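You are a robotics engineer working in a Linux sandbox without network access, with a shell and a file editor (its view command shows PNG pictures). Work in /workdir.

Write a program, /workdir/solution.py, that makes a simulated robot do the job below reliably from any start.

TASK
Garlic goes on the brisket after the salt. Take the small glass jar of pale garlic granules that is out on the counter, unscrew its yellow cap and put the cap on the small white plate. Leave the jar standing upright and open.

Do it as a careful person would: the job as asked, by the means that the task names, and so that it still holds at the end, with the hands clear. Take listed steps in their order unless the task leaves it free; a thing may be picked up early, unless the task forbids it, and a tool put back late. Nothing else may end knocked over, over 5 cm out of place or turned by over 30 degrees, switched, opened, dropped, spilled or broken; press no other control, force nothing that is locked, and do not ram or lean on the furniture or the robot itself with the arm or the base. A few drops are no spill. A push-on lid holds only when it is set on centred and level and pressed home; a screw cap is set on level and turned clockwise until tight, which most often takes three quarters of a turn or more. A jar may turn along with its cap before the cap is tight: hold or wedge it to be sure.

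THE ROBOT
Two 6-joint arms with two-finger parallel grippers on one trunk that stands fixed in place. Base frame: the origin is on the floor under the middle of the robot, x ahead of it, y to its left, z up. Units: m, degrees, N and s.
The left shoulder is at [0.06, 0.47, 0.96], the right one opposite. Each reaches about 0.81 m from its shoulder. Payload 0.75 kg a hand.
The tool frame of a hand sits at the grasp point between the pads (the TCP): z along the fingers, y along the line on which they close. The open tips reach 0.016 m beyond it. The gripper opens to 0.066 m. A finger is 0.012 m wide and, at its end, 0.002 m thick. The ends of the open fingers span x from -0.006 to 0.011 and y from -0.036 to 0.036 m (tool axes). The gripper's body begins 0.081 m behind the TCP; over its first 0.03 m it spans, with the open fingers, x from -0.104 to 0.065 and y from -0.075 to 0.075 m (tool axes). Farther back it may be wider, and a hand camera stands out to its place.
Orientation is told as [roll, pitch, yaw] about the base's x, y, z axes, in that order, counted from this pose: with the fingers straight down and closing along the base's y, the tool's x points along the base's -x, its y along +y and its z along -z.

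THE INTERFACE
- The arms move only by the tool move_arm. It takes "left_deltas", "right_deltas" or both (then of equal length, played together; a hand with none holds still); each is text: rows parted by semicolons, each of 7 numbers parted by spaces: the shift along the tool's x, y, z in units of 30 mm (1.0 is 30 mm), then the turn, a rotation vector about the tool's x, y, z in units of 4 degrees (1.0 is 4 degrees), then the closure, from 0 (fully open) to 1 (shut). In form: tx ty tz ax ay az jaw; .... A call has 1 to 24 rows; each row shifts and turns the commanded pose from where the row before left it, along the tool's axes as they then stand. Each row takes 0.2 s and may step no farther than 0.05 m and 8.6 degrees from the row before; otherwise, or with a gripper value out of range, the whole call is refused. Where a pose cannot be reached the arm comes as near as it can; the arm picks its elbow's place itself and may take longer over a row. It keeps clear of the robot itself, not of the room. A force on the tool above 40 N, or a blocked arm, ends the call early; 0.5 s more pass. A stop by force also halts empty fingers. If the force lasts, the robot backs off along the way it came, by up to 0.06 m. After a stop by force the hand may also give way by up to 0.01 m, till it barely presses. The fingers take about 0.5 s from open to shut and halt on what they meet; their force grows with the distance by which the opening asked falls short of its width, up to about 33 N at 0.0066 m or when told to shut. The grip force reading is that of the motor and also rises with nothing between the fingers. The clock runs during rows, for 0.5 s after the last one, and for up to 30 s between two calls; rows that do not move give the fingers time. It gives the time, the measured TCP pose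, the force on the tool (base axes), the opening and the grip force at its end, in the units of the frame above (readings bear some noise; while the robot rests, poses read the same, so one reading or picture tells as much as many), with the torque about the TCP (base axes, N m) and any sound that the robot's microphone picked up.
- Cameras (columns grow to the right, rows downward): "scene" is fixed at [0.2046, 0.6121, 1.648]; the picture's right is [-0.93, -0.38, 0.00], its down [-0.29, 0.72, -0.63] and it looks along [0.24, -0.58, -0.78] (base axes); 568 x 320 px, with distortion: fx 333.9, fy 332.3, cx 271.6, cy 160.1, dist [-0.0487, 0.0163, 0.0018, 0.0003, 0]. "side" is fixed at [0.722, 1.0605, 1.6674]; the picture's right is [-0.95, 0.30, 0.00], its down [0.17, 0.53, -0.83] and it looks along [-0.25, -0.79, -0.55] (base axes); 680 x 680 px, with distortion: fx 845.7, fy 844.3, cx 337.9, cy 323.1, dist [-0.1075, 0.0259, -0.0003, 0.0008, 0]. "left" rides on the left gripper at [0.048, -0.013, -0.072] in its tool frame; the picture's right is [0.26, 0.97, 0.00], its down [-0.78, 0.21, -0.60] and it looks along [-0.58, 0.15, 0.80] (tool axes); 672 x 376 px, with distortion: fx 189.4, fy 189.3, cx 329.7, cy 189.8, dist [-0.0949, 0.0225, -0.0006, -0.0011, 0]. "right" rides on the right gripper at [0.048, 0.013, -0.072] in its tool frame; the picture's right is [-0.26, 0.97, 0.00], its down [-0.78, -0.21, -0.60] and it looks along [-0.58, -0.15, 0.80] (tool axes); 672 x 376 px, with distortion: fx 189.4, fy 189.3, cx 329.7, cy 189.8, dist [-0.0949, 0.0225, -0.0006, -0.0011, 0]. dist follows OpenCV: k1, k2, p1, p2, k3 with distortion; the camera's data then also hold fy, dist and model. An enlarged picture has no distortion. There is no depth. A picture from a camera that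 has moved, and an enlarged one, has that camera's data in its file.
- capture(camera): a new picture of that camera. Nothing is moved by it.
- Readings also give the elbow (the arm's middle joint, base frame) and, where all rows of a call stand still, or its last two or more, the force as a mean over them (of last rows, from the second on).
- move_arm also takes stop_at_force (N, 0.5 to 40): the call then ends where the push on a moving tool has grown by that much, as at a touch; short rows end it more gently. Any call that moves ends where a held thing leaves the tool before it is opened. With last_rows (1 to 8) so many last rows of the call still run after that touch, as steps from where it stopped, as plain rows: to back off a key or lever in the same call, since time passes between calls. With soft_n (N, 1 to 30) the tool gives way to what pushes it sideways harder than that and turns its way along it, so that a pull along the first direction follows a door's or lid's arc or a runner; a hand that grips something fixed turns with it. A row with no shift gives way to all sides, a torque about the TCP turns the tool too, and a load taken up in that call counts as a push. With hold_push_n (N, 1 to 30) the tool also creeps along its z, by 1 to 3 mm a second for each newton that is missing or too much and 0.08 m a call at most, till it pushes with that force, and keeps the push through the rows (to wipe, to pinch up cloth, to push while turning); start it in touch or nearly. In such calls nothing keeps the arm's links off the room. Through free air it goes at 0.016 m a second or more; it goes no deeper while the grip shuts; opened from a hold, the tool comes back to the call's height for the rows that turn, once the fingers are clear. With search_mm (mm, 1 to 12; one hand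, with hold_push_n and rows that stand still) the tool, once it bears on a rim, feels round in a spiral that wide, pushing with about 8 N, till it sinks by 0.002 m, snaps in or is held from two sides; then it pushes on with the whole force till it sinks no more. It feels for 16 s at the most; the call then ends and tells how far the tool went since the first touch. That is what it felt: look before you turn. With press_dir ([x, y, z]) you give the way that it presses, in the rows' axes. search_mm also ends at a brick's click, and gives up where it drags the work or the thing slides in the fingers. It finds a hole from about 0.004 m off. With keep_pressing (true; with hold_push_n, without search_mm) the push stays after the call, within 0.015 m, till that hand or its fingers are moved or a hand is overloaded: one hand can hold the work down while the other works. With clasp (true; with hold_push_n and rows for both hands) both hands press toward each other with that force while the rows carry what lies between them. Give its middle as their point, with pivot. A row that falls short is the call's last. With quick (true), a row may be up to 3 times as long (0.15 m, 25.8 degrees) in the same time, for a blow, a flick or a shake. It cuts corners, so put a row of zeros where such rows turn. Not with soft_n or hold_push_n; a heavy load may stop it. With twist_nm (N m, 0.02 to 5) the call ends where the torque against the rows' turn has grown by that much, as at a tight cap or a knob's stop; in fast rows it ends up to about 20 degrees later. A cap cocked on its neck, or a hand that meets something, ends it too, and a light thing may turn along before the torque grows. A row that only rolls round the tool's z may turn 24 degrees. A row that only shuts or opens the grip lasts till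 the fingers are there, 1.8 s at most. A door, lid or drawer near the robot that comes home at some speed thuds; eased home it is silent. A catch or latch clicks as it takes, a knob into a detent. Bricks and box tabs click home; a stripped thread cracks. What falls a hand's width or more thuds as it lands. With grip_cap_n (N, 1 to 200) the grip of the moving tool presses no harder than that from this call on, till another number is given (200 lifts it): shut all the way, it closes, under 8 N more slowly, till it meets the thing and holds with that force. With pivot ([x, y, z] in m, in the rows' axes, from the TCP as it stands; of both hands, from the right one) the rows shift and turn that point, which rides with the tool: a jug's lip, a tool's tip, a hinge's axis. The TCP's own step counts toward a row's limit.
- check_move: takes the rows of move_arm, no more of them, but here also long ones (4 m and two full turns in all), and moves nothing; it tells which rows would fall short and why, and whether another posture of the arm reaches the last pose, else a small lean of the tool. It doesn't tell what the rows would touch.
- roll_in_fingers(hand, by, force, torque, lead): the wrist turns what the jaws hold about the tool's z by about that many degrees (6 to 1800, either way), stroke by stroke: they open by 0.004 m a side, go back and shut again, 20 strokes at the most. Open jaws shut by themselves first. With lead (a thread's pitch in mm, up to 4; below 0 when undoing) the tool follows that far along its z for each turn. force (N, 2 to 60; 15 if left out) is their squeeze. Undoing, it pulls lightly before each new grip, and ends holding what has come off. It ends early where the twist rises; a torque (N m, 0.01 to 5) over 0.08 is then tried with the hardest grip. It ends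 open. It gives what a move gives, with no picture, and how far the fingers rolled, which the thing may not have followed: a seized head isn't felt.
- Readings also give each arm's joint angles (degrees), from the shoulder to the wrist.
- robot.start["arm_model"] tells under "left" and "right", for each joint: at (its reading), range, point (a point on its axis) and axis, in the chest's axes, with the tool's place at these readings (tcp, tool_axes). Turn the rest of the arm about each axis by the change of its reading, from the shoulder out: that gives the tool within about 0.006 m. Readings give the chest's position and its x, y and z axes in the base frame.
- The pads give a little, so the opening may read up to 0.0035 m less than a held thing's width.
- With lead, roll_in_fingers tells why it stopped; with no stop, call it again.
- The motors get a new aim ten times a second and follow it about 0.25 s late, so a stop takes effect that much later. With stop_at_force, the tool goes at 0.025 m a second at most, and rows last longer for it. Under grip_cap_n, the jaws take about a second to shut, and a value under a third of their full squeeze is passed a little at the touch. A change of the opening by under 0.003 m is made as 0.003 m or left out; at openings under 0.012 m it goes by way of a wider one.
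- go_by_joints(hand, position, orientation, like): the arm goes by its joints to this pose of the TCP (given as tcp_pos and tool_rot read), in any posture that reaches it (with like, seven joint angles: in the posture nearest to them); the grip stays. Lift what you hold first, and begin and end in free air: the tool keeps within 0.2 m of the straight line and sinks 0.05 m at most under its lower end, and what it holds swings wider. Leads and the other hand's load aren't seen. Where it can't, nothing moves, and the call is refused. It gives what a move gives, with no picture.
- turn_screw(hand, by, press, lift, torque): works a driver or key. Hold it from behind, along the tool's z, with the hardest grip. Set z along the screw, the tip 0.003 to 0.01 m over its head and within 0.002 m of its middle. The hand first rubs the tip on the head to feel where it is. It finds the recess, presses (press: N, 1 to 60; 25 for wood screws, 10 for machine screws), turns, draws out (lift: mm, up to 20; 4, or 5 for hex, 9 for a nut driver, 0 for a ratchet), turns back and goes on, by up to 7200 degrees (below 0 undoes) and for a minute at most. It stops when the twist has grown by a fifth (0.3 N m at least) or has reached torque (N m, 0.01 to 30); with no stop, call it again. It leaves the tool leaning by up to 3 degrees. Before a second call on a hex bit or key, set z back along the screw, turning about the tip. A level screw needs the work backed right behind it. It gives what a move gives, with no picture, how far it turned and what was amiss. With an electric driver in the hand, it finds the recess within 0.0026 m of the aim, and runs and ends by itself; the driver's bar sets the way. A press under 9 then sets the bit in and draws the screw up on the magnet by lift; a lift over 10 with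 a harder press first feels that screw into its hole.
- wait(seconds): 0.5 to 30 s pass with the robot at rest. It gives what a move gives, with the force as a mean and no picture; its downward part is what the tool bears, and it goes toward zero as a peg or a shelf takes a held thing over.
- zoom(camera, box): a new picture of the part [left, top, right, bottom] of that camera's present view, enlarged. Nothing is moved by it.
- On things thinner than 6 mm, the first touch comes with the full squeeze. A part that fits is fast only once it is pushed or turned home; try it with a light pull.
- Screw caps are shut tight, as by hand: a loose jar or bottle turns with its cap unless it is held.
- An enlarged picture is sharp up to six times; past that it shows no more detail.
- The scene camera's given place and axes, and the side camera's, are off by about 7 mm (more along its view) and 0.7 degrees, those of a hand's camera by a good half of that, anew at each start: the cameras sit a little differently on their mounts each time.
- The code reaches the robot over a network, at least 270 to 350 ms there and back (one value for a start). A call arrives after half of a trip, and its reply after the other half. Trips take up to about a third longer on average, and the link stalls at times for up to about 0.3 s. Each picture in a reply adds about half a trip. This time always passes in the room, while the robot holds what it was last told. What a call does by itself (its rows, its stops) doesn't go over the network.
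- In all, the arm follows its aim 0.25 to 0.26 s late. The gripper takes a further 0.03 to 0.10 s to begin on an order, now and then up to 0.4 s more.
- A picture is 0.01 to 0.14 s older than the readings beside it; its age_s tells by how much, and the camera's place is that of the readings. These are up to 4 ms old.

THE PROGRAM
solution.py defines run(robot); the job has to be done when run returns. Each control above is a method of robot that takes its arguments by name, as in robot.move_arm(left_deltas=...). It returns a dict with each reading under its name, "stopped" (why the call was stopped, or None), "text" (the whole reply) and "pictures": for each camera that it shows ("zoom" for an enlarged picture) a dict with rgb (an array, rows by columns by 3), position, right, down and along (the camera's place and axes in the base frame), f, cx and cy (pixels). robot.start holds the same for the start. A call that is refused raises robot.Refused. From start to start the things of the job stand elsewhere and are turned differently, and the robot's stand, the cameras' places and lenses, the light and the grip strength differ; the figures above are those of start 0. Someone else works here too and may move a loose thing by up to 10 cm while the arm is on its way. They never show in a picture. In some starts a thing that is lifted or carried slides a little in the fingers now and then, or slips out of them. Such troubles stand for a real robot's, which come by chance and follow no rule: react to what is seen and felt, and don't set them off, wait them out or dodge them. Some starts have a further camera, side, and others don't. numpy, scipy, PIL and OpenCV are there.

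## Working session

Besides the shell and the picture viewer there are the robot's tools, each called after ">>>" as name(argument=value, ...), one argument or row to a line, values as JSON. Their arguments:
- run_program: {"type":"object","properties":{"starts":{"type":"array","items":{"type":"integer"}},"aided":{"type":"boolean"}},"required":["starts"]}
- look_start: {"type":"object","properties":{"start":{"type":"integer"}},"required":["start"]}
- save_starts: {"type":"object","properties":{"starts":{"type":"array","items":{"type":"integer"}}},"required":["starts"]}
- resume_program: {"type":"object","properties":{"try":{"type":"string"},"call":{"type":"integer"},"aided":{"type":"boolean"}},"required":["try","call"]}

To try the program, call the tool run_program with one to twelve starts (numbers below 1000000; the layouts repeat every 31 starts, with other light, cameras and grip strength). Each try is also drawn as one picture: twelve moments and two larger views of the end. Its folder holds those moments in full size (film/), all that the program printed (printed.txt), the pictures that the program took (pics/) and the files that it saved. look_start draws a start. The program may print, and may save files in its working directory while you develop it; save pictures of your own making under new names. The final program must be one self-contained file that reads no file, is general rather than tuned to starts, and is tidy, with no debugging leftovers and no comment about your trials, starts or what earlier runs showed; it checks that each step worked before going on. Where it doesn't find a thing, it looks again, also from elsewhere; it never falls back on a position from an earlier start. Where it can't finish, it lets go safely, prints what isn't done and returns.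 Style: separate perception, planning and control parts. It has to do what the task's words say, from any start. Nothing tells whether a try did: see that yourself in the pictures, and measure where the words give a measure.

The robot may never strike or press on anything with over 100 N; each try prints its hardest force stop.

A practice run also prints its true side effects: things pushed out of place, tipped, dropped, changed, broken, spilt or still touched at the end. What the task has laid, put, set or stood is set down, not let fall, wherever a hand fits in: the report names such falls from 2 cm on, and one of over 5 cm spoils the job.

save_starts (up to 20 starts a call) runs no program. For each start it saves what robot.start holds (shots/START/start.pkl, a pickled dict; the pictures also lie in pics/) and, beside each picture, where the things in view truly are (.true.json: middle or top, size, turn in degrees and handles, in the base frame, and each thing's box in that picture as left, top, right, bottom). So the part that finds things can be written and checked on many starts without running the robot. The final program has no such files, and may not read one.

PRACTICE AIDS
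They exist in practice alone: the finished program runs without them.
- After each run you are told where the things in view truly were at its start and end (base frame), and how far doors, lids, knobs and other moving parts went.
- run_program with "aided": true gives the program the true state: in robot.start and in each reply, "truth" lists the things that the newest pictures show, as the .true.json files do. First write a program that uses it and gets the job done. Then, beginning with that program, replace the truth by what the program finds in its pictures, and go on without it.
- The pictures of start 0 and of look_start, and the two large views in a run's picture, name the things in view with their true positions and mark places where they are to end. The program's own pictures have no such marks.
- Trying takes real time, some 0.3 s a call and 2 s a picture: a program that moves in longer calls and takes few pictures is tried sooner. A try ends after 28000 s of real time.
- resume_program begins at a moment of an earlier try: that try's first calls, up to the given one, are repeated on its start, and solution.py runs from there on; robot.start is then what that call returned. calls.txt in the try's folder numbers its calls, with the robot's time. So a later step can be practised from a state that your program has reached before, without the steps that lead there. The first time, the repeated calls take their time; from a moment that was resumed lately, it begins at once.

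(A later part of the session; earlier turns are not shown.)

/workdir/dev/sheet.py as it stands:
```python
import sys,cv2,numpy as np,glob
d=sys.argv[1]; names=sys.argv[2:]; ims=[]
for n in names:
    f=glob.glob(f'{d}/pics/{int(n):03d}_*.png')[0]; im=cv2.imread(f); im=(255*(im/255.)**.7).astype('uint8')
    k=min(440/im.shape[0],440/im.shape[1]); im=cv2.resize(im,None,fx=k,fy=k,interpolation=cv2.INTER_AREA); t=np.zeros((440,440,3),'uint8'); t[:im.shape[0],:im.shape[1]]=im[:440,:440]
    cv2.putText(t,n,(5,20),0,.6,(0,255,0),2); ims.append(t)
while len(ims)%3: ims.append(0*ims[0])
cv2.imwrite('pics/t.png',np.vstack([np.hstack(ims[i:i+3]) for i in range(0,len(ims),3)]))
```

```bash
cd /workdir; for s in 0 4; do echo == $s; sed -n '/^layout/,$p' runs/009_start$s/log.txt | grep -v "share" | sed -E "s/'side plate': \([^)]*\),//" | cut -c1-420 | head -$((s*4+12)); done; grep "^seen right" runs/009_start{0,4}/log.txt | cut -c1-200;  python dev/sheet.py runs/009_start4 $(ls runs/009_start4/pics | grep png | cut -c1-3 | sed -n '10,18p')
```

```text
== 0
layout Layout(jar=array([0.5338, 0.0389, 0.91  ]), plate=array([0.501, 0.311, 0.91 ]), edge=np.float64(0.3500000000000001), clarity=np.float32(0.92625314)) station Station(foot=array([0.435, 0.14 , 0.91 ]), axis=array([0., 0., 1.])) offset [-0.0174  0.0018 -0.0007]
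#20 move_arm {'right_deltas': 2} t=25.7
      r [0.5175, 0.0428, 0.9643] [-8.9, -73.0, 32.1] F[-0.1, 1.4, -6.1] T[0.04, -0.27, -0.36] gap 0.0409 33.0 q[57, 42, 0, 71, -95, 33, 105]
#21 move_arm {'right_deltas': 2} t=26.9
      r [0.5167, 0.0429, 0.975] [-7.5, -73.3, 31.0] F[5.0, 9.4, -8.1] T[0.01, -0.01, -0.35] gap 0.0409 33.3 q[57, 41, 0, 71, -94, 33, 104]
#22 move_arm {'right_deltas': 1} t=27.9
      r [0.5165, 0.0433, 0.9901] [-4.7, -74.8, 28.4] F[8.3, 13.2, -7.8] T[0.07, 0.16, 0.14] gap 0.0409 32.9 q[57, 40, 0, 71, -95, 33, 104]
#23 move_arm {'right_deltas': 7} t=30.3
      r [0.4201, 0.1367, 1.023] [2.9, -77.4, 34.3] F[-8.6, -18.0, 1.5] T[-0.01, -0.08, -0.39] gap 0.0353 33.1 q[67, 41, 0, 65, -92, 29, 100]
#24 move_arm {'right_deltas': 2} t=31.5
      r [0.4221, 0.1411, 1.0226] [0.6, -78.0, 37.4] F[-6.8, -14.5, 14.7] T[-0.35, -0.07, -0.48] gap 0.0353 33.1 q[67, 42, 0, 64, -93, 28, 100]
#25 move_arm {'right_deltas': 2} t=32.8
== 4
layout Layout(jar=array([0.3888, 0.0512, 0.91  ]), plate=array([0.477, 0.221, 0.91 ]), edge=np.float64(0.30400000000000005), clarity=np.float32(0.8931229)) station Station(foot=array([0.374, 0.08 , 0.91 ]), axis=array([0., 0., 1.])) offset [-0.0014 -0.0036  0.0011]
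#20 move_arm {'right_deltas': 2} t=28.4
      r [0.3929, 0.0472, 0.9685] [3.3, -67.1, 32.4] F[0.0, 1.6, -9.3] T[0.01, -0.27, -0.3] gap 0.0406 25.1 q[66, 27, 0, 93, -99, 28, 114]
#21 move_arm {'right_deltas': 2} t=29.6
      r [0.3914, 0.0484, 0.9879] [6.2, -68.3, 30.3] F[0.9, 5.2, -9.4] T[-0.01, -0.07, -0.34] gap 0.0406 26.1 q[66, 26, 0, 93, -98, 27, 113]
#22 move_arm {'right_deltas': 2} t=31.4
      r [0.3752, 0.0753, 1.0234] [5.2, -73.5, 33.2] F[-4.5, -13.2, 1.6] T[-0.05, 0.09, 0.21] gap 0.038 26.1 q[69, 26, 0, 89, -100, 29, 112]
#23 move_arm {'right_deltas': 2} t=32.7
      r [0.3762, 0.0772, 1.0229] [1.6, -74.2, 36.7] F[-3.9, -13.3, 14.8] T[-0.01, 0.09, 0.19] gap 0.038 25.7 q[69, 26, 0, 88, -101, 30, 112]
#24 move_arm {'right_deltas': 2} t=34.0
      r [0.3766, 0.0777, 1.0227] [0.8, -74.0, 37.3] F[-6.5, -17.7, 22.5] T[-0.08, -0.7, -0.31] gap 0.038 26.4 q[69, 26, 0, 88, -100, 30, 112]
#25 move_arm {'right_deltas': 2} t=35.2
      r [0.3764, 0.0779, 1.0222] [2.6, -74.0, 35.5] F[-2.3, -5.0, 36.6] T[0.08, -0.57, -0.6] gap 0.038 25.8 q[69, 26, 0, 88, -100, 30, 112]
#26 move_arm {'right_deltas': 2} t=36.7
      r [0.3761, 0.0787, 1.0212] [4.7, -73.9, 33.7] F[0.5, -0.3, 1.0] T[0.0, 0.2, 0.21] gap 0.038 26.2 q[69, 26, 0, 88, -101, 30, 113] STOPPED stopped in row 2 (right hand): the force on the tool passed its limit at 40 N (the readings are from after the stop); the commanded pose is now the measured one
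#27 move_arm {'right_deltas': 12, 'hold_push_n': 2, 'press_dir': [0.9607791541575941, -0.022722749112853602, 0.27638215139363154]} t=40.0
      r [0.3758, 0.0796, 1.0207] [7.5, -75.4, 31.2] F[0.9, 0.1, 8.6] T[-0.05, 0.27, 0.3] gap 0.038 25.5 q[69, 27, 0, 89, -106, 30, 118]
#28 move_arm {'right_deltas': 1} t=41.3
      r [0.3768, 0.0814, 1.0213] [0.5, -70.9, 37.4] F[-7.5, -13.2, 3.1] T[0.01, -0.23, -0.33] gap 0.038 25.7 q[69, 27, 0, 85, -90, 29, 102]
#29 move_arm {'right_deltas': 1} t=42.4
      r [0.3775, 0.0834, 1.0213] [-0.8, -70.4, 38.7] F[-7.8, -15.3, 1.0] T[-0.08, -0.14, -0.26] gap 0.038 26.0 q[69, 27, 0, 84, -88, 29, 99]
#30 move_arm {'right_deltas': 12, 'hold_push_n': 2, 'press_dir': [0.9420574527872966, 0.004683635311902357, 0.3354188712761632]} t=45.7
      r [0.3796, 0.085, 1.0214] [-0.6, -71.4, 38.5] F[-3.8, -5.9, 7.1] T[-0.05, -0.02, -0.26] gap 0.038 25.5 q[69, 28, 0, 84, -91, 29, 102]
   truth {'spice jar': ([0.374, 0.101, 0.961], 7, 45.0),  'lid': ([0.376, 0.106, 1.006], 7, 45.0)}
#31 zoom {'camera': 'right', 'box': [181, 40, 488, 347]} t=None
   truth {'spice jar': ([0.374, 0.101, 0.961], 7, 45.0),  'lid': ([0.376, 0.106, 1.006], 7, 45.0)}
#32 capture {'camera': 'right'} t=None
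seen right None
runs/009_start0/log.txt:seen right (array([-31.2357,  13.8241,  -0.1079]), array([-1.1372,  1.7751, 57.257 ]), array([ 25.9131,  23.9668, 117.0267]))
runs/009_start0/log.txt:seen right (array([4.6186, 3.1496, 0.4445]), array([-2.0999,  0.1471, 57.2571]), array([-40.8186,   2.2954,  75.9605]))
runs/009_start0/log.txt:seen right (array([-1.8049, -1.3562, -1.8096]), array([-0.328 ,  1.6517, 57.271 ]), array([-46.754 ,  -2.3393,  28.0807]))
runs/009_start0/log.txt:seen right (array([ 0.759 , -1.1135,  0.7292]), array([-0.7263,  1.5433, 57.2704]), array([-38.3788,  -2.5535,  -9.7843]))
runs/009_start0/log.txt:seen right (array([-1.426 ,  2.7667, -0.0468]), array([-0.6571,  1.8595, 57.2618]), array([-38.2717,   0.6421, -11.4649]))
runs/009_start4/log.txt:seen right (array([ 7.4672, -7.3308, -4.4754]), array([ 1.7131, -1.1669, 57.2583]), array([ 19.8547, -11.7147, 141.9185]))
runs/009_start4/log.txt:seen right (array([8.6612, 4.7313, 7.5331]), array([ 8.4757,  3.39  , 56.5639]), array([-55.2864,   1.5984,  78.9036]))
runs/009_start4/log.txt:seen right (array([-5.9576,  0.0058, -0.9769]), array([ 6.0268,  1.5427, 56.957 ]), array([-48.0093,   1.7927,  23.6087]))
runs/009_start4/log.txt:seen right (array([-4.3759, -0.4669, -0.2609]), array([ 2.7141, -0.3032, 57.2307]), array([-35.4123,   3.4932, -12.6909]))
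runs/009_start4/log.txt:seen right (array([ 1.3374, -2.0211, -0.8224]), array([ 3.0942, -0.6713, 57.2082]), array([-33.9307,   0.3893, -13.7847]))
runs/009_start4/log.txt:seen right None
```

View /workdir/pics/t.png

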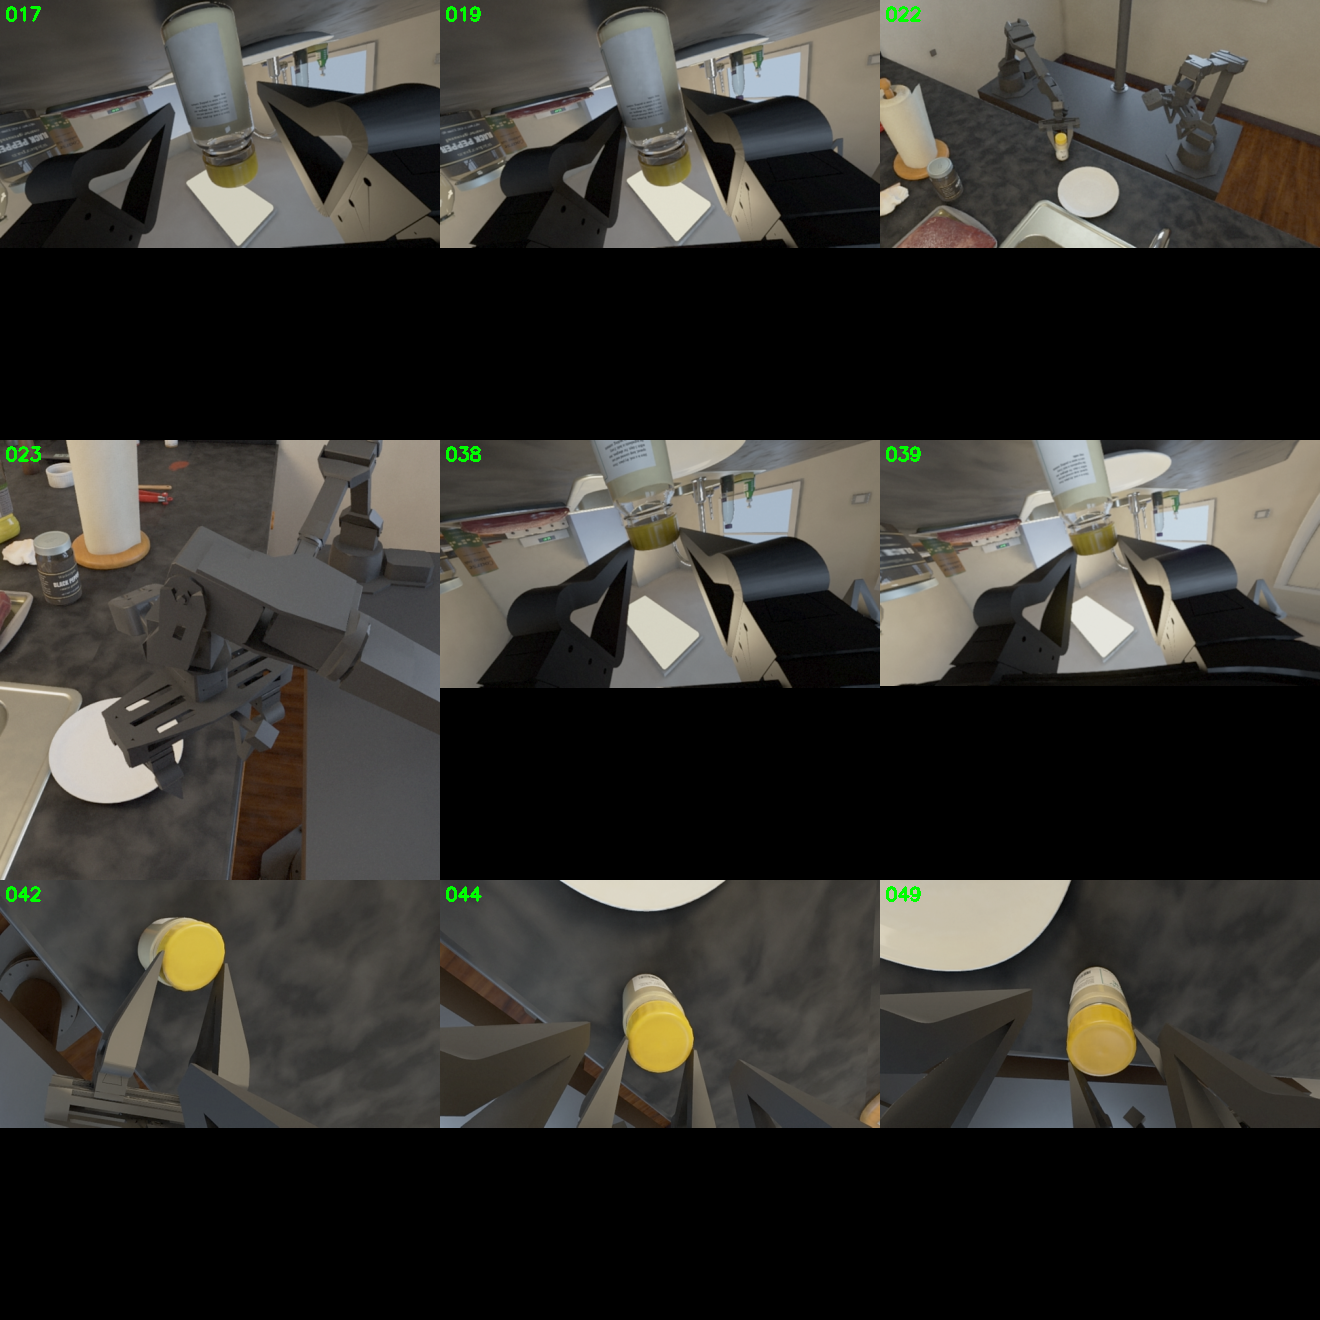

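```bash
cd /workdir && ls && wc -l src/*.py dev/* 2>/dev/null; cat src/10_head.py src/20_perception.py
```

```text
__pycache__
dev
pics
runs
shots
solution.py
src
start0
summ.py
   58 src/10_head.py
  373 src/20_perception.py
  142 src/30_planning.py
  105 src/40_control.py
  175 src/50_job.py
    3 dev/M.npy
   42 dev/base.py
    2 dev/brief.sh
    3 dev/build.sh
   54 dev/exp1.py
   61 dev/exp2.py
   78 dev/fm.py
   79 dev/fm2.py
   26 dev/geo.py
   25 dev/kept.py
   24 dev/lay.py
    6 dev/layouts.npy
    8 dev/sheet.py
   46 dev/spy.py
   21 dev/st.py
   13 dev/t_col.py
   16 dev/t_far.py
    7 dev/t_hold.py
   18 dev/t_near.py
   20 dev/t_near2.py
    5 dev/t_plan.py
   17 dev/tips.py
    7 dev/v.py
 1434 total
"""Open the jar of garlic granules and put its cap on the small white plate.

The right hand takes the jar from the side and holds it, just over the counter, where
the left hand can get above it. The left hand unscrews the cap stroke by stroke and sets
it on the plate, and the right hand stands the jar up again. The arms' readings are off
by some degrees, so every grip is guided by the gripping hand's own camera.
"""
from collections import namedtuple

import cv2
import numpy as np
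from scipy.optimize import least_squares
from scipy.spatial.transform import Rotation

# Lengths are in metres and angles in degrees.
UP = np.array([0.0, 0.0, 1.0])
COUNTER_Z = 0.91
WORK_AREA = ((0.24, 0.74), (-0.46, 0.54))   # the stretch of counter before the robot (x, y)
JAR_RADIUS = 0.0215
CAP_HEIGHT = 0.094                          # of the cap's middle over the jar's foot
CAP_RADIUS = 0.0195
CAP_HALF = 0.009
PLATE_RADIUS = 0.099
PLATE_RIM = 0.02
PLATE_FLOOR = 0.006


def unit(vector):
    return vector / np.linalg.norm(vector, axis=-1, keepdims=True)


def turn(axis, degrees):
    return Rotation.from_rotvec(unit(np.asarray(axis, float)) * np.radians(degrees)).as_matrix()


def angle_between(a, b):
    return np.degrees(np.arccos(np.clip(unit(a) @ unit(b), -1.0, 1.0)))


def heading(degrees):
    return np.array([np.cos(np.radians(degrees)), np.sin(np.radians(degrees)), 0.0])


def bearing(vector):
    return np.degrees(np.arctan2(vector[1], vector[0]))


def across(vector, axis):
    """The part of a vector that is square to a unit axis."""
    return vector - axis * (vector @ axis)


Pose = namedtuple("Pose", "place axes")     # axes: the tool's x, y and z as columns
Cap = namedtuple("Cap", "centre axis")      # axis: unit vector out of the cap's top
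Patch = namedtuple("Patch", "middle area hull")
Layout = namedtuple("Layout", "jar plate edge clarity")


# ------------------------------------------------------------------------------------
# Perception
# ------------------------------------------------------------------------------------

class View:
    """A picture and its camera, in the base frame; shift corrects the camera's place."""

    def __init__(self, picture, shift=0.0):
        self.rgb = np.asarray(picture["rgb"], np.float32)
        self.origin = np.array(picture["position"], float) + shift
        self.axes = np.array([picture["right"], picture["down"], picture["along"]], float)
        self.focal = np.array([picture["f"], picture.get("fy", picture["f"])], float)
        self.middle = np.array([picture["cx"], picture["cy"]], float)
        self.lens = np.array(picture.get("dist", np.zeros(5)), float)
        self.size = np.array(self.rgb.shape[1::-1])

    def _distort(self, flat):
        k1, k2, p1, p2, k3 = self.lens
        x, y = flat[..., 0], flat[..., 1]
        r2 = x * x + y * y
        gain = 1 + r2 * (k1 + r2 * (k2 + r2 * k3))
        return np.stack([x * gain + 2 * p1 * x * y + p2 * (r2 + 2 * x * x),
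                         y * gain + 2 * p2 * x * y + p1 * (r2 + 2 * y * y)], -1)

    def project(self, points):
        local = (points - self.origin) @ self.axes.T
        flat = np.clip(local[..., :2] / np.maximum(local[..., 2:], 1e-6), -5, 5)
        return self._distort(flat) * self.focal + self.middle

    def ray(self, pixel):
        seen = (np.asarray(pixel, float) - self.middle) / self.focal
        flat = seen.copy()
        for _ in range(20):
            flat += seen - self._distort(flat)
        return unit(np.append(flat, 1.0) @ self.axes)

    def shows(self, pixels):
        return np.all((pixels > 1) & (pixels < self.size - 2), axis=-1)

    def normals(self, points, tangents):
        """Pixels of points on edges, and the edges' normals in the picture."""
        pixels = self.project(points)
        along = unit(self.project(points + 1e-4 * tangents) - pixels + 1e-12)
        return pixels, np.stack([-along[..., 1], along[..., 0]], -1)

    def from_above(self, height, step):
        """The work area as a map (rows along y), taking all that shows to lie at a height."""
        xs, ys = (np.arange(low, high, step) for low, high in WORK_AREA)
        pixels = self.project(np.stack(np.broadcast_arrays(xs, ys[:, None], height), -1))
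        return sample(self.rgb, pixels), self.shows(pixels), xs, ys


def sample(image, pixels):
    pixels = pixels.astype(np.float32)
    return cv2.remap(image, pixels[..., 0], pixels[..., 1], cv2.INTER_LINEAR,
                     borderMode=cv2.BORDER_REPLICATE)


def gradient(image, blur):
    smooth = cv2.GaussianBlur(image, (0, 0), blur)
    return np.stack([cv2.Sobel(smooth, -1, 1, 0), cv2.Sobel(smooth, -1, 0, 1)], -1) / 8


def log_brightness(rgb):
    return np.log(rgb.mean(-1) + 12)


def slope_across(slopes, pixels, normals):
    return (sample(slopes, pixels) * normals).sum(-1)


def grid(*ranges):
    return np.stack(np.meshgrid(*ranges, indexing="ij"), -1).reshape(-1, len(ranges))


# The straight edges of a finger, in mm: tool x, distance outward from its tip, tool z.
FINGER_EDGES = np.array([
    [[9.5, 0.0, 15.7], [-1.1, 0.0, 15.9]],
    [[-1.1, 0.0, 15.9], [-22.9, 6.1, -45.0]],
    [[9.5, 0.0, 15.7], [18.6, 5.1, -35.0]],
    [[9.5, -0.3, 15.7], [17.7, 22.7, -30.0]],
    [[2.6, 1.8, -2.3], [10.5, 5.8, -42.0]],
    [[2.6, 1.8, -2.3], [-14.6, 6.6, -50.0]]]) / 1000


def camera_mount_error(view, tool, gap):
    """Where a hand's camera truly sits (tool axes), from how its open fingers show."""
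    start, end = FINGER_EDGES[:, :1] + [0, gap / 2, 0], FINGER_EDGES[:, 1:] + [0, gap / 2, 0]
    points = (start + (end - start) * np.linspace(0.15, 0.85, 9)[:, None]).reshape(-1, 3)
    tangents = np.repeat(unit(end - start)[:, 0], 9, axis=0)
    points, tangents = (np.vstack([a, a * [1, -1, 1]]) @ tool.axes.T for a in (points, tangents))
    points += tool.place
    _, normals = view.normals(points, tangents)
    best = np.zeros(3)
    for blur, span, step in ((2.5, 0.008, 0.001), (1.0, 0.0015, 0.0003)):
        steps = np.arange(-span, span + step / 2, step)
        shifts = best + grid(steps, steps, 2.5 * steps) @ view.axes
        slopes = gradient(log_brightness(view.rgb), blur)
        strength = np.abs(slope_across(slopes, view.project(points - shifts[:, None]), normals))
        best = shifts[np.sqrt(strength).mean(1).argmax()]
    return tool.axes.T @ best


def yellowness(rgb):
    return np.minimum(rgb[..., 0], rgb[..., 1]) - rgb[..., 2]


def yellow_patches(view):
    """Convex hulls of the patches of the cap's colour. A highlight may cut a cap in two, so
    patches that lie close together are also given as one."""
    red, green, blue = np.moveaxis(cv2.GaussianBlur(view.rgb, (0, 0), 0.7), -1, 0)
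    spread = red - blue
    hue = (green - blue) / np.maximum(spread, 1)
    mask = (spread > 0.5 * red) & (spread > 24) & (hue > 0.62) & (hue < 1.04)
    mask = cv2.morphologyEx(mask.astype(np.uint8), cv2.MORPH_OPEN, np.ones((3, 3), np.uint8))
    contours = cv2.findContours(mask, cv2.RETR_EXTERNAL, cv2.CHAIN_APPROX_SIMPLE)[0]
    hulls = [cv2.convexHull(c) for c in contours if cv2.contourArea(c) > 8]
    grown = np.zeros_like(mask)
    for hull in hulls:
        cv2.fillConvexPoly(grown, hull, 1)
        cv2.polylines(grown, [hull], True, 1, int(2 + 0.5 * np.sqrt(cv2.contourArea(hull))))
    labels = cv2.connectedComponents(grown)[1]
    groups = {}
    for hull in hulls:
        groups.setdefault(labels[hull[0, 0, 1], hull[0, 0, 0]], []).append(hull)
    hulls += [cv2.convexHull(np.vstack(group)) for group in groups.values() if len(group) > 1]
    patches = []
    for hull in hulls:
        moments = cv2.moments(hull)
        if moments["m00"] > 20:
            patches.append(Patch(np.array([moments["m10"], moments["m01"]]) / moments["m00"],
                                 moments["m00"] + cv2.arcLength(hull, True) / 2, hull))
    return patches


def cylinder_points(view, cap, radius, heights, arcs):
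    """Points and tangents on a cylinder about the cap's axis. An arc counts from the side
    that faces the camera; at -1 and 1 the wall turns out of sight."""
    toward = across(view.origin - cap.centre, cap.axis)
    limit = np.arccos(min(radius / np.linalg.norm(toward), 0.99))
    front = unit(toward)
    side = np.cross(cap.axis, front)
    heights, arcs = (a.reshape(-1, 1) for a in np.broadcast_arrays(heights, arcs))
    angles = np.sign(arcs) * np.interp(np.abs(arcs), [0, 1, 2], [0, limit, np.pi])
    outward = np.cos(angles) * front + np.sin(angles) * side
    return cap.centre + radius * outward + heights * cap.axis, np.cross(cap.axis, outward)


def wall_outline(view, cap, radius, heights):
    points, _ = cylinder_points(view, cap, radius, heights, np.array([[-1.0], [1.0]]))
    return points, np.repeat([-cap.axis, cap.axis], len(heights), axis=0)


def cap_outline(view, cap):
    """Points and tangents round the yellow that a camera sees of the cap. They run so
    that the normals in the picture point outward."""
    near = np.linspace(-0.85, 0.85, 15)
    far = np.concatenate([np.linspace(1.15, 1.97, 10), np.linspace(-1.97, -1.15, 10)])
    shows_top = (view.origin - cap.centre) @ cap.axis > CAP_HALF
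    top, tangents = cylinder_points(view, cap, CAP_RADIUS - 0.0014, CAP_HALF - 0.0004,
                                    far if shows_top else near)
    parts = [cylinder_points(view, cap, CAP_RADIUS, -CAP_HALF, near),
             (top, tangents if shows_top else -tangents),
             wall_outline(view, cap, CAP_RADIUS - 0.0005, np.linspace(-0.005, 0.006, 5))]
    return tuple(np.vstack(part) for part in zip(*parts))


def body_outline(view, cap):
    return wall_outline(view, cap, JAR_RADIUS, np.linspace(0.008, 0.07, 16) - CAP_HEIGHT)


def cap_area(view, cap):
    pixels = view.project(cap_outline(view, cap)[0]).astype(np.float32)
    return cv2.contourArea(cv2.convexHull(pixels))


def in_work_area(point):
    return all(low < value < high for value, (low, high) in zip(point, WORK_AREA))


def caps_at_height(view, height):
    """Places of cap-sized yellow patches at a known height, the best in size first."""
    found = []
    for patch in yellow_patches(view):
        ray = view.ray(patch.middle)
        if ray[2] < -0.2:
            centre = view.origin + ray * (height - view.origin[2]) / ray[2]
            misfit = abs(np.log(patch.area / cap_area(view, Cap(centre, UP))))
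            if in_work_area(centre) and misfit < 0.8:
                found.append((misfit, centre))
    return [centre for _, centre in sorted(found, key=lambda entry: entry[0])]


def has_pale_body(view, cap):
    """Whether what stands under a cap is light and of little colour, as garlic is."""
    points, _ = cylinder_points(view, cap, JAR_RADIUS, np.linspace(0.015, 0.07, 8) - CAP_HEIGHT,
                                np.linspace(-0.5, 0.5, 5)[:, None])
    colours = sample(view.rgb, view.project(points)[None])[0]
    pale = (colours.min(1) > 0.5 * colours.max(1)) & (colours.max(1) > 70)
    return pale.mean() > 0.5


def find_jar(view):
    """The foot of the closed garlic jar on the counter, or None."""
    for centre in caps_at_height(view, COUNTER_Z + CAP_HEIGHT):
        if has_pale_body(view, Cap(centre, UP)):
            return centre - CAP_HEIGHT * UP
    return None


def tilted(axis, by):
    """An axis leant by two small angles (radians) in directions square to it."""
    first = unit(np.cross(axis, np.eye(3)[np.abs(axis).argmin()]))
    return unit(axis + by[0] * first + by[1] * np.cross(axis, first))


def nearest_edges(view, slopes, outline, reach, falling):
    """The strongest edge within reach (pixels) across each outline point: its pixel, its
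    normal and a weight. If falling, only a fall toward the outside counts."""
    pixels, normals = view.normals(*outline)
    steps = np.arange(-reach, reach + 0.01, 0.25)
    probes = pixels[:, None] + normals[:, None] * steps[:, None]
    slope = slope_across(slopes, probes, normals[:, None])
    strength = -slope if falling else np.abs(slope)
    peaks = strength.argmax(1)
    found = probes[np.arange(len(probes)), peaks]
    weights = np.clip(strength.max(1) / max(np.median(strength.max(1)), 1e-6), 0, 1)
    return found, normals, weights * view.shows(found) * (peaks > 0) * (peaks < len(steps) - 1)


def refine_cap(view, cap, likely_axis, reach, colour_slopes, body_slopes=None):
    """One round of fitting the outlines to the picture's edges: (cap, share that fits)."""
    outlines = [cap_outline]
    edges = [nearest_edges(view, colour_slopes, cap_outline(view, cap), reach, True)]
    if body_slopes is not None:
        outlines.append(body_outline)
        edges.append(nearest_edges(view, body_slopes, body_outline(view, cap), reach, False))
    found, normals, weights = (np.concatenate(part) for part in zip(*edges))

    def changed(change):
        return Cap(cap.centre + change[:3] / 1000, tilted(cap.axis, np.radians(change[3:])))

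    def gaps(trial):
        points = np.vstack([outline(view, trial)[0] for outline in outlines])
        return ((view.project(points) - found) * normals).sum(1)

    def residuals(change):
        trial = changed(change)
        return np.concatenate([gaps(trial) * weights, np.degrees(trial.axis - likely_axis) / 6])

    best = changed(least_squares(residuals, np.zeros(5), loss="cauchy",
                                 f_scale=max(0.7, reach / 5), max_nfev=8).x)
    fits = (np.abs(gaps(best)) < 1.5) & (weights > 0.25)
    return best, fits[:len(edges[0][0])].mean()


def lean_of_body(view, cap, body_slopes):
    """The axis through the cap, near the given one, along which both walls of the jar show."""
    def clarity(by):
        outline = body_outline(view, Cap(cap.centre, tilted(cap.axis, np.radians(by))))
        pixels, normals = view.normals(*outline)
        strength = np.abs(slope_across(body_slopes, pixels[None], normals))[0]
        walls = (np.sqrt(np.minimum(strength, 0.06)) * view.shows(pixels)).reshape(2, -1).mean(1)
        return np.sqrt(walls.prod()) * (1 - by @ by / 500)

    leans = np.arange(-8.0, 8.1, 1.0)
    return tilted(cap.axis, np.radians(max(grid(leans, leans), key=clarity)))


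def cap_of_patch(view, patch, axis):
    """The cap with that axis which would show as large as a patch, and where it does."""
    ray, distance = view.ray(patch.middle), 0.12
    for _ in range(4):
        ratio = cap_area(view, Cap(view.origin + ray * distance, axis)) / patch.area
        distance = np.clip(distance * np.sqrt(ratio), 0.04, 2.0)
    return Cap(view.origin + ray * distance, axis)


def search_cap(view, cap, colour):
    """The place near a rough guess where the outline best parts yellow from the rest."""
    points, tangents = cap_outline(view, cap)
    _, normals = view.normals(points, tangents)
    sight = cap.centre - view.origin
    margin = normals * view.focal * 0.0012 / np.linalg.norm(sight)
    aside = np.arange(-0.012, 0.0121, 0.0012)
    shifts = grid(aside, aside, np.arange(-0.25, 0.251, 0.025)) @ np.array([*view.axes[:2], sight])
    pixels = view.project(points + shifts[:, None])
    contrast = sample(colour, pixels - margin) - sample(colour, pixels + margin)
    score = (np.sqrt(np.maximum(contrast, 0)) * view.shows(pixels)).mean(1)
    return Cap(cap.centre + shifts[score.argmax()], cap.axis)


def measure_cap(view, expected, tolerance, on_jar=True):
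    """The cap's pose from a close picture, or None if no cap is near the expected one."""
    colour = cv2.GaussianBlur(yellowness(view.rgb), (0, 0), 1.0)
    colour_slopes = gradient(yellowness(view.rgb), 1.0)
    best, best_share = None, 0.5
    for patch in sorted(yellow_patches(view), key=lambda patch: -patch.area)[:6]:
        cap = cap_of_patch(view, patch, expected.axis)
        if np.linalg.norm(cap.centre - expected.centre) > tolerance + 0.03:
            continue
        cap = search_cap(view, cap, colour)
        for reach in (5, 3):
            cap, share = refine_cap(view, cap, expected.axis, reach, colour_slopes)
        if share > best_share and np.linalg.norm(cap.centre - expected.centre) < tolerance:
            best, best_share = cap, share
    note('      share %.2f' % best_share)  #DBG
    if best is not None and on_jar:
        body_slopes = gradient(log_brightness(view.rgb), 1.2)
        best = Cap(best.centre, lean_of_body(view, Cap(best.centre, expected.axis), body_slopes))
        for reach in (3, 2):
            best, _ = refine_cap(view, best, expected.axis, reach, colour_slopes, body_slopes)
    return best


def find_plate(view):
    """The middle of the plate's foot and the share of its rim that shows, or None."""
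    step, height = 0.003, COUNTER_Z + PLATE_RIM
    top, shown, xs, ys = view.from_above(height, step)
    smooth = cv2.GaussianBlur(top, (0, 0), 1.0)
    white = ((smooth.min(-1) > 0.72 * smooth.max(-1)) & (smooth.min(-1) > 95) & shown)
    slopes = gradient(log_brightness(top), 1.3)
    slopes /= np.linalg.norm(slopes, axis=-1, keepdims=True) + 0.03
    slopes *= (cv2.dilate(white.astype(np.uint8), np.ones((5, 5), np.uint8)) * shown)[..., None]
    offsets = np.stack(np.meshgrid(np.arange(-40, 41), np.arange(-40, 41)), -1) * step
    radii = np.linalg.norm(offsets, axis=-1)
    inward = -offsets / np.maximum(radii, step)[..., None]
    best = (0.0, None, None)

    def correlate(image, kernel):
        return cv2.filter2D(image.astype(np.float32), -1, kernel.astype(np.float32),
                            borderType=cv2.BORDER_CONSTANT)

    disc = radii < 0.085
    filled = correlate(white, disc / disc.sum())
    for radius in PLATE_RADIUS * np.arange(0.91, 1.1, 0.03):
        ring = np.exp(-((radii - radius) / step) ** 2)
        ring /= ring.sum()
        rim = sum(correlate(slopes[..., i], ring * inward[..., i]) for i in (0, 1)) * (filled > 0.2)
        if rim.max() > best[0]:
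            best = (rim.max(), np.unravel_index(rim.argmax(), rim.shape), radius)
    share, cell, radius = best
    if share < 0.3:
        return None
    return np.array([xs[cell[1]], ys[cell[0]], COUNTER_Z]), share


def find_counter_edge(view, jar):
    """The x of the counter's front edge: the first long line from the jar toward the robot."""
    top, shown, xs, ys = view.from_above(COUNTER_Z, 0.002)
    change = cv2.Sobel(cv2.GaussianBlur(np.log(top + 12), (0, 0), 1.0), -1, 1, 0) / 8
    rows = np.flatnonzero(np.abs(ys - jar[1] - 0.05) < 0.3)[::3, None]
    columns = np.flatnonzero(xs < jar[0] - JAR_RADIUS - 0.015)
    line = np.zeros(len(columns))
    for slant in np.linspace(-0.03, 0.03, 7):
        slanted = np.maximum(columns + np.rint(slant * (rows - rows.mean())).astype(int), 0)
        strip = change[rows, slanted] * shown[rows, slanted, None]
        line = np.maximum(line, np.abs(np.median(strip, axis=0)).max(-1))
    edges = columns[line > 0.022]
    return xs[edges[-1]] if len(edges) else None




def read_counter(view):
    """Jar, plate and counter edge as one view shows them, so with nearly the same error."""
    jar, plate = find_jar(view), find_plate(view)
    if jar is None or plate is None:
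        return None
    edge = find_counter_edge(view, jar)
    if edge is None:
        edge = min(jar[0], plate[0][0]) - 0.05
    return Layout(jar, plate[0], edge, plate[1])
```

```bash
cd /workdir && cat src/30_planning.py src/40_control.py
```

```text
# ------------------------------------------------------------------------------------
# Planning
# ------------------------------------------------------------------------------------

SHOULDERS = {"left": np.array([0.06, 0.47, 0.96]), "right": np.array([0.06, -0.47, 0.96])}
HAND_LENGTH = 0.2       # from the wrist to the TCP
EASY_REACH = 0.575      # from the shoulder to the wrist
GRIP_HEIGHT = 0.054     # of the holding hand's TCP over the jar's foot
GRIP_DIP = 15.0         # keeps the camera under that hand off the counter
GRIP_DEPTH = 0.0        # how far the TCP goes past the jar's axis
GRIP_SKEW = 22.0        # between the fingers and the line from the shoulder: a bent wrist
CAP_IN_HAND = np.array([0.002, 0.0, 0.008])
HOVER = 0.03            # drawn back by this, the fingertips are clear above the cap

Station = namedtuple("Station", "foot axis")


def hand_axes(fingers, back):
    """Tool axes with the fingers along one direction and the hand's back (-x) toward another."""
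    z = unit(fingers)
    x = -unit(across(back, z))
    return np.column_stack([x, np.cross(z, x), z])


def shifted(pose, by):
    return Pose(pose.place + by, pose.axes)


def turned(pose, rotation, about):
    return Pose(about + rotation @ (pose.place - about), rotation @ pose.axes)


def cap_in(pose, cap):
    """A cap in a tool's own axes."""
    return Cap(pose.axes.T @ (cap.centre - pose.place), pose.axes.T @ cap.axis)


def cap_at(pose, held):
    """The reverse of cap_in."""
    return Cap(pose.place + pose.axes @ held.centre, pose.axes @ held.axis)


def foot_of(cap):
    return cap.centre - CAP_HEIGHT * cap.axis


def cap_over(foot, axis=UP):
    return Cap(foot + CAP_HEIGHT * axis, axis)


def stretch(hand, pose):
    return np.linalg.norm(pose.place - HAND_LENGTH * pose.axes[:, 2] - SHOULDERS[hand])


def approach_for(foot):
    """The level direction in which the right hand's fingers point at a jar."""
    return heading(bearing(foot - SHOULDERS["right"]) - GRIP_SKEW)


def side_grip(cap, approach, back=0.0, up=0.0):
    """The right hand's pose round the jar's body, or short of it and over it."""
    ahead = unit(across(approach, cap.axis))
    dip = np.radians(GRIP_DIP)
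    return Pose(foot_of(cap) + (GRIP_HEIGHT + up) * cap.axis + (GRIP_DEPTH - back) * ahead,
                hand_axes(np.cos(dip) * ahead - np.sin(dip) * cap.axis, cap.axis))


def top_grip(cap, back, up=0.0):
    """The left hand's pose round the cap, or over it."""
    axes = hand_axes(-cap.axis, back)
    return Pose(cap.centre - axes @ CAP_IN_HAND + up * cap.axis, axes)


def leaning(point, degrees):
    """An axis through a point that leans toward the left shoulder."""
    return turn(np.cross(UP, SHOULDERS["left"] - point), degrees) @ UP


def lean_for_reach(points, length):
    """The least lean that puts the left wrist, that far up from each point, in easy reach."""
    leans = np.arange(0.0, 61.0)
    way = np.atleast_2d(points) - SHOULDERS["left"]
    out = np.linalg.norm(way[:, :2], axis=1)[:, None] - length * np.sin(np.radians(leans))
    over = way[:, 2:] + length * np.cos(np.radians(leans))
    return leans[np.maximum(np.hypot(out, over), EASY_REACH).argmin(1)]


def plan_station(jar, plate, edge):
    """Where to hold the jar for opening: on the counter, off the plate, in the left hand's
    reach with little lean, and otherwise near where it stands."""
    feet = grid(np.arange(edge + 0.05, 0.52, 0.005), np.arange(-0.3, 0.16, 0.005), [COUNTER_Z])
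    leans = lean_for_reach(feet, CAP_HEIGHT + CAP_IN_HAND[2] + HOVER + HAND_LENGTH)
    room = np.linalg.norm(feet - plate, axis=1)
    costs = (leans + 20 * np.linalg.norm(feet - jar, axis=1)
             + 150 * np.maximum(0.17 - room, 0) + 5000 * np.maximum(0.15 - room, 0)
             + 150 * np.maximum(edge + 0.07 - feet[:, 0], 0)
             + 5000 * np.maximum(feet[:, 1] - plate[1], 0))
    best = costs.argmin()
    return Station(feet[best], leaning(feet[best], leans[best]))


def carrying_pose(held, foot, axis, up):
    """The right hand's pose that brings the jar it holds to a place, at a lean."""
    ahead = unit(across(np.array([0.0, 0.0, 1.0]), held.axis))
    axes = (hand_axes(axis, -approach_for(foot)) @ hand_axes(held.axis, -ahead).T)
    rim = JAR_RADIUS * np.linalg.norm(axis[:2])
    return Pose(foot + (rim + up) * UP - axes @ foot_of(held), axes)


def over_plate(plate, up):
    """The left hand's pose that holds the cap this far over the plate's floor."""
    outward = unit(across(plate - SHOULDERS["left"], UP))
    spot = plate + PLATE_FLOOR * UP
    length = CAP_HALF + CAP_IN_HAND[2] + HOVER + HAND_LENGTH
    if lean_for_reach(spot, length)[0] > 0:
        spot = spot - 0.02 * outward
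    axis = leaning(spot, lean_for_reach(spot, length)[0])
    rim = CAP_RADIUS * np.linalg.norm(axis[:2])
    pose = top_grip(Cap(spot + CAP_HALF * axis + rim * UP, axis), turn(UP, 40) @ outward)
    return within_reach("left", shifted(pose, up * UP))


def within_reach(hand, pose):
    """A pose, drawn level toward the shoulder as far as easy reach asks."""
    inward = unit(across(SHOULDERS[hand] - pose.place, UP))
    while stretch(hand, pose) > EASY_REACH + 0.002:
        pose = shifted(pose, 0.002 * inward)
    return pose


def straight_rows(start, goal, jaw, step):
    """Rows of move_arm that lead straight from one pose to another."""
    spin = Rotation.from_matrix(start.axes.T @ goal.axes).as_rotvec()
    way = goal.place - start.place
    count = int(max(np.linalg.norm(way) / step, np.degrees(np.linalg.norm(spin)) / 6.0)) + 1
    rows = []
    for index in range(count):
        axes = start.axes @ Rotation.from_rotvec(spin * index / count).as_matrix()
        rows.append([*(axes.T @ way / count / 0.03), *(np.degrees(spin) / count / 4), jaw])
    return rows


# ------------------------------------------------------------------------------------
# Control
# ------------------------------------------------------------------------------------

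class Unfinished(Exception):
    """The job can't go on; the text tells why."""


class Rig:
    """The robot and its newest readings."""

    def __init__(self, robot):
        self.robot, self.reply = robot, robot.start
        self.fixed_cameras = [name for name in ("scene", "side") if name in robot.start["pictures"]]
        self.left, self.right = Arm(self, "left"), Arm(self, "right")

    def call(self, control, **arguments):
        self.reply = getattr(self.robot, control)(**arguments)
        return self.reply

    def picture(self, camera):
        return self.robot.capture(camera=camera)["pictures"][camera]


class Arm:
    def __init__(self, rig, name):
        self.rig, self.name, self.jaw = rig, name, 0.0
        self.first_view, self.first_pose = View(rig.reply["pictures"][name]), self.pose
        self.mount_error = camera_mount_error(self.first_view, self.pose, self.gap)

    @property
    def pose(self):
        angles = self.rig.reply[self.name + "_tool_rot"]
        return Pose(np.array(self.rig.reply[self.name + "_tcp_pos"], float),
                    Rotation.from_euler("xyz", angles, degrees=True).as_matrix() * [-1, 1, -1])

    @property
    def gap(self):
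        return self.rig.reply[self.name + "_finger_gap"]

    def play(self, rows, **options):
        """Runs rows of move_arm; tells why they were stopped, if they were."""
        for first in range(0, len(rows), 24):
            text = "; ".join(" ".join(f"{value:.4f}" for value in row) for row in rows[first:first + 24])
            stopped = self.rig.call("move_arm", **{self.name + "_deltas": text}, **options)["stopped"]
            if stopped:
                return stopped
        return None

    def move(self, goal, step=0.03, **options):
        return self.play(straight_rows(self.pose, goal, self.jaw, step), **options)

    def miss(self, goal):
        """How far off a pose the tool is; three degrees count as much as five millimetres."""
        angle = Rotation.from_matrix(self.pose.axes.T @ goal.axes).magnitude()
        return max(np.linalg.norm(goal.place - self.pose.place), 0.1 * angle)

    def settle(self, goal, within=0.002, step=0.02):
        """Moves to a pose and makes up for the joints' sag and friction."""
        for _ in range(6):
            if self.miss(goal) < within or self.move(goal, step):
                break
        return self.miss(goal)

    def set_jaw(self, jaw):
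        self.jaw = jaw
        self.play([[0, 0, 0, 0, 0, 0, jaw]] * 2)

    def touch_down(self):
        """Lowers what the hand holds till it rests on something."""
        for _ in range(5):
            height = self.pose.place[2]
            stopped = self.play([[0, 0, 0, 0, 0, 0, self.jaw]] * 12, hold_push_n=2,
                                press_dir=(self.pose.axes.T @ -UP).tolist())
            if not stopped and height - self.pose.place[2] < 0.002:
                return True
        return False

    def holds(self, radius):
        return abs(self.gap - 2 * radius + 0.002) < 0.005

    def view(self):
        return View(self.rig.picture(self.name), self.pose.axes @ self.mount_error)

    def close_view(self, point, radius):
        """An enlarged view of what lies within a radius of a point."""
        local = self.pose.axes.T @ (point - self.pose.place)
        point = self.first_pose.place + self.first_pose.axes @ (local - self.mount_error)
        view = self.first_view
        half = np.clip(view.focal[0] * radius / np.linalg.norm(point - view.origin), 45, 187)
        middle = np.clip(view.project(point), half, view.size - half)
        box = [int(value) for value in (*(middle - half), *(middle + half))]
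        picture = self.rig.robot.zoom(camera=self.name, box=box)["pictures"]["zoom"]
        return View(picture, self.pose.axes @ self.mount_error)

    def find_cap(self, expected, tolerance, on_jar=True):
        """The cap as this hand's camera places it, or None."""
        close = self.close_view(expected.centre - 0.03 * on_jar * expected.axis, 0.08)
        cap = measure_cap(close, expected, tolerance, on_jar)
        keep('hold' if self.name == 'right' else 'top', close, expected, cap, self.pose)  #DBG
        cap = cap or measure_cap(self.view(), expected, tolerance, on_jar)
        note('seen', self.name, cap and ((cap.centre - expected.centre) * 1000, np.degrees(cap.axis), cap_in(self.pose, cap).centre * 1000))  #DBG
        return cap
```

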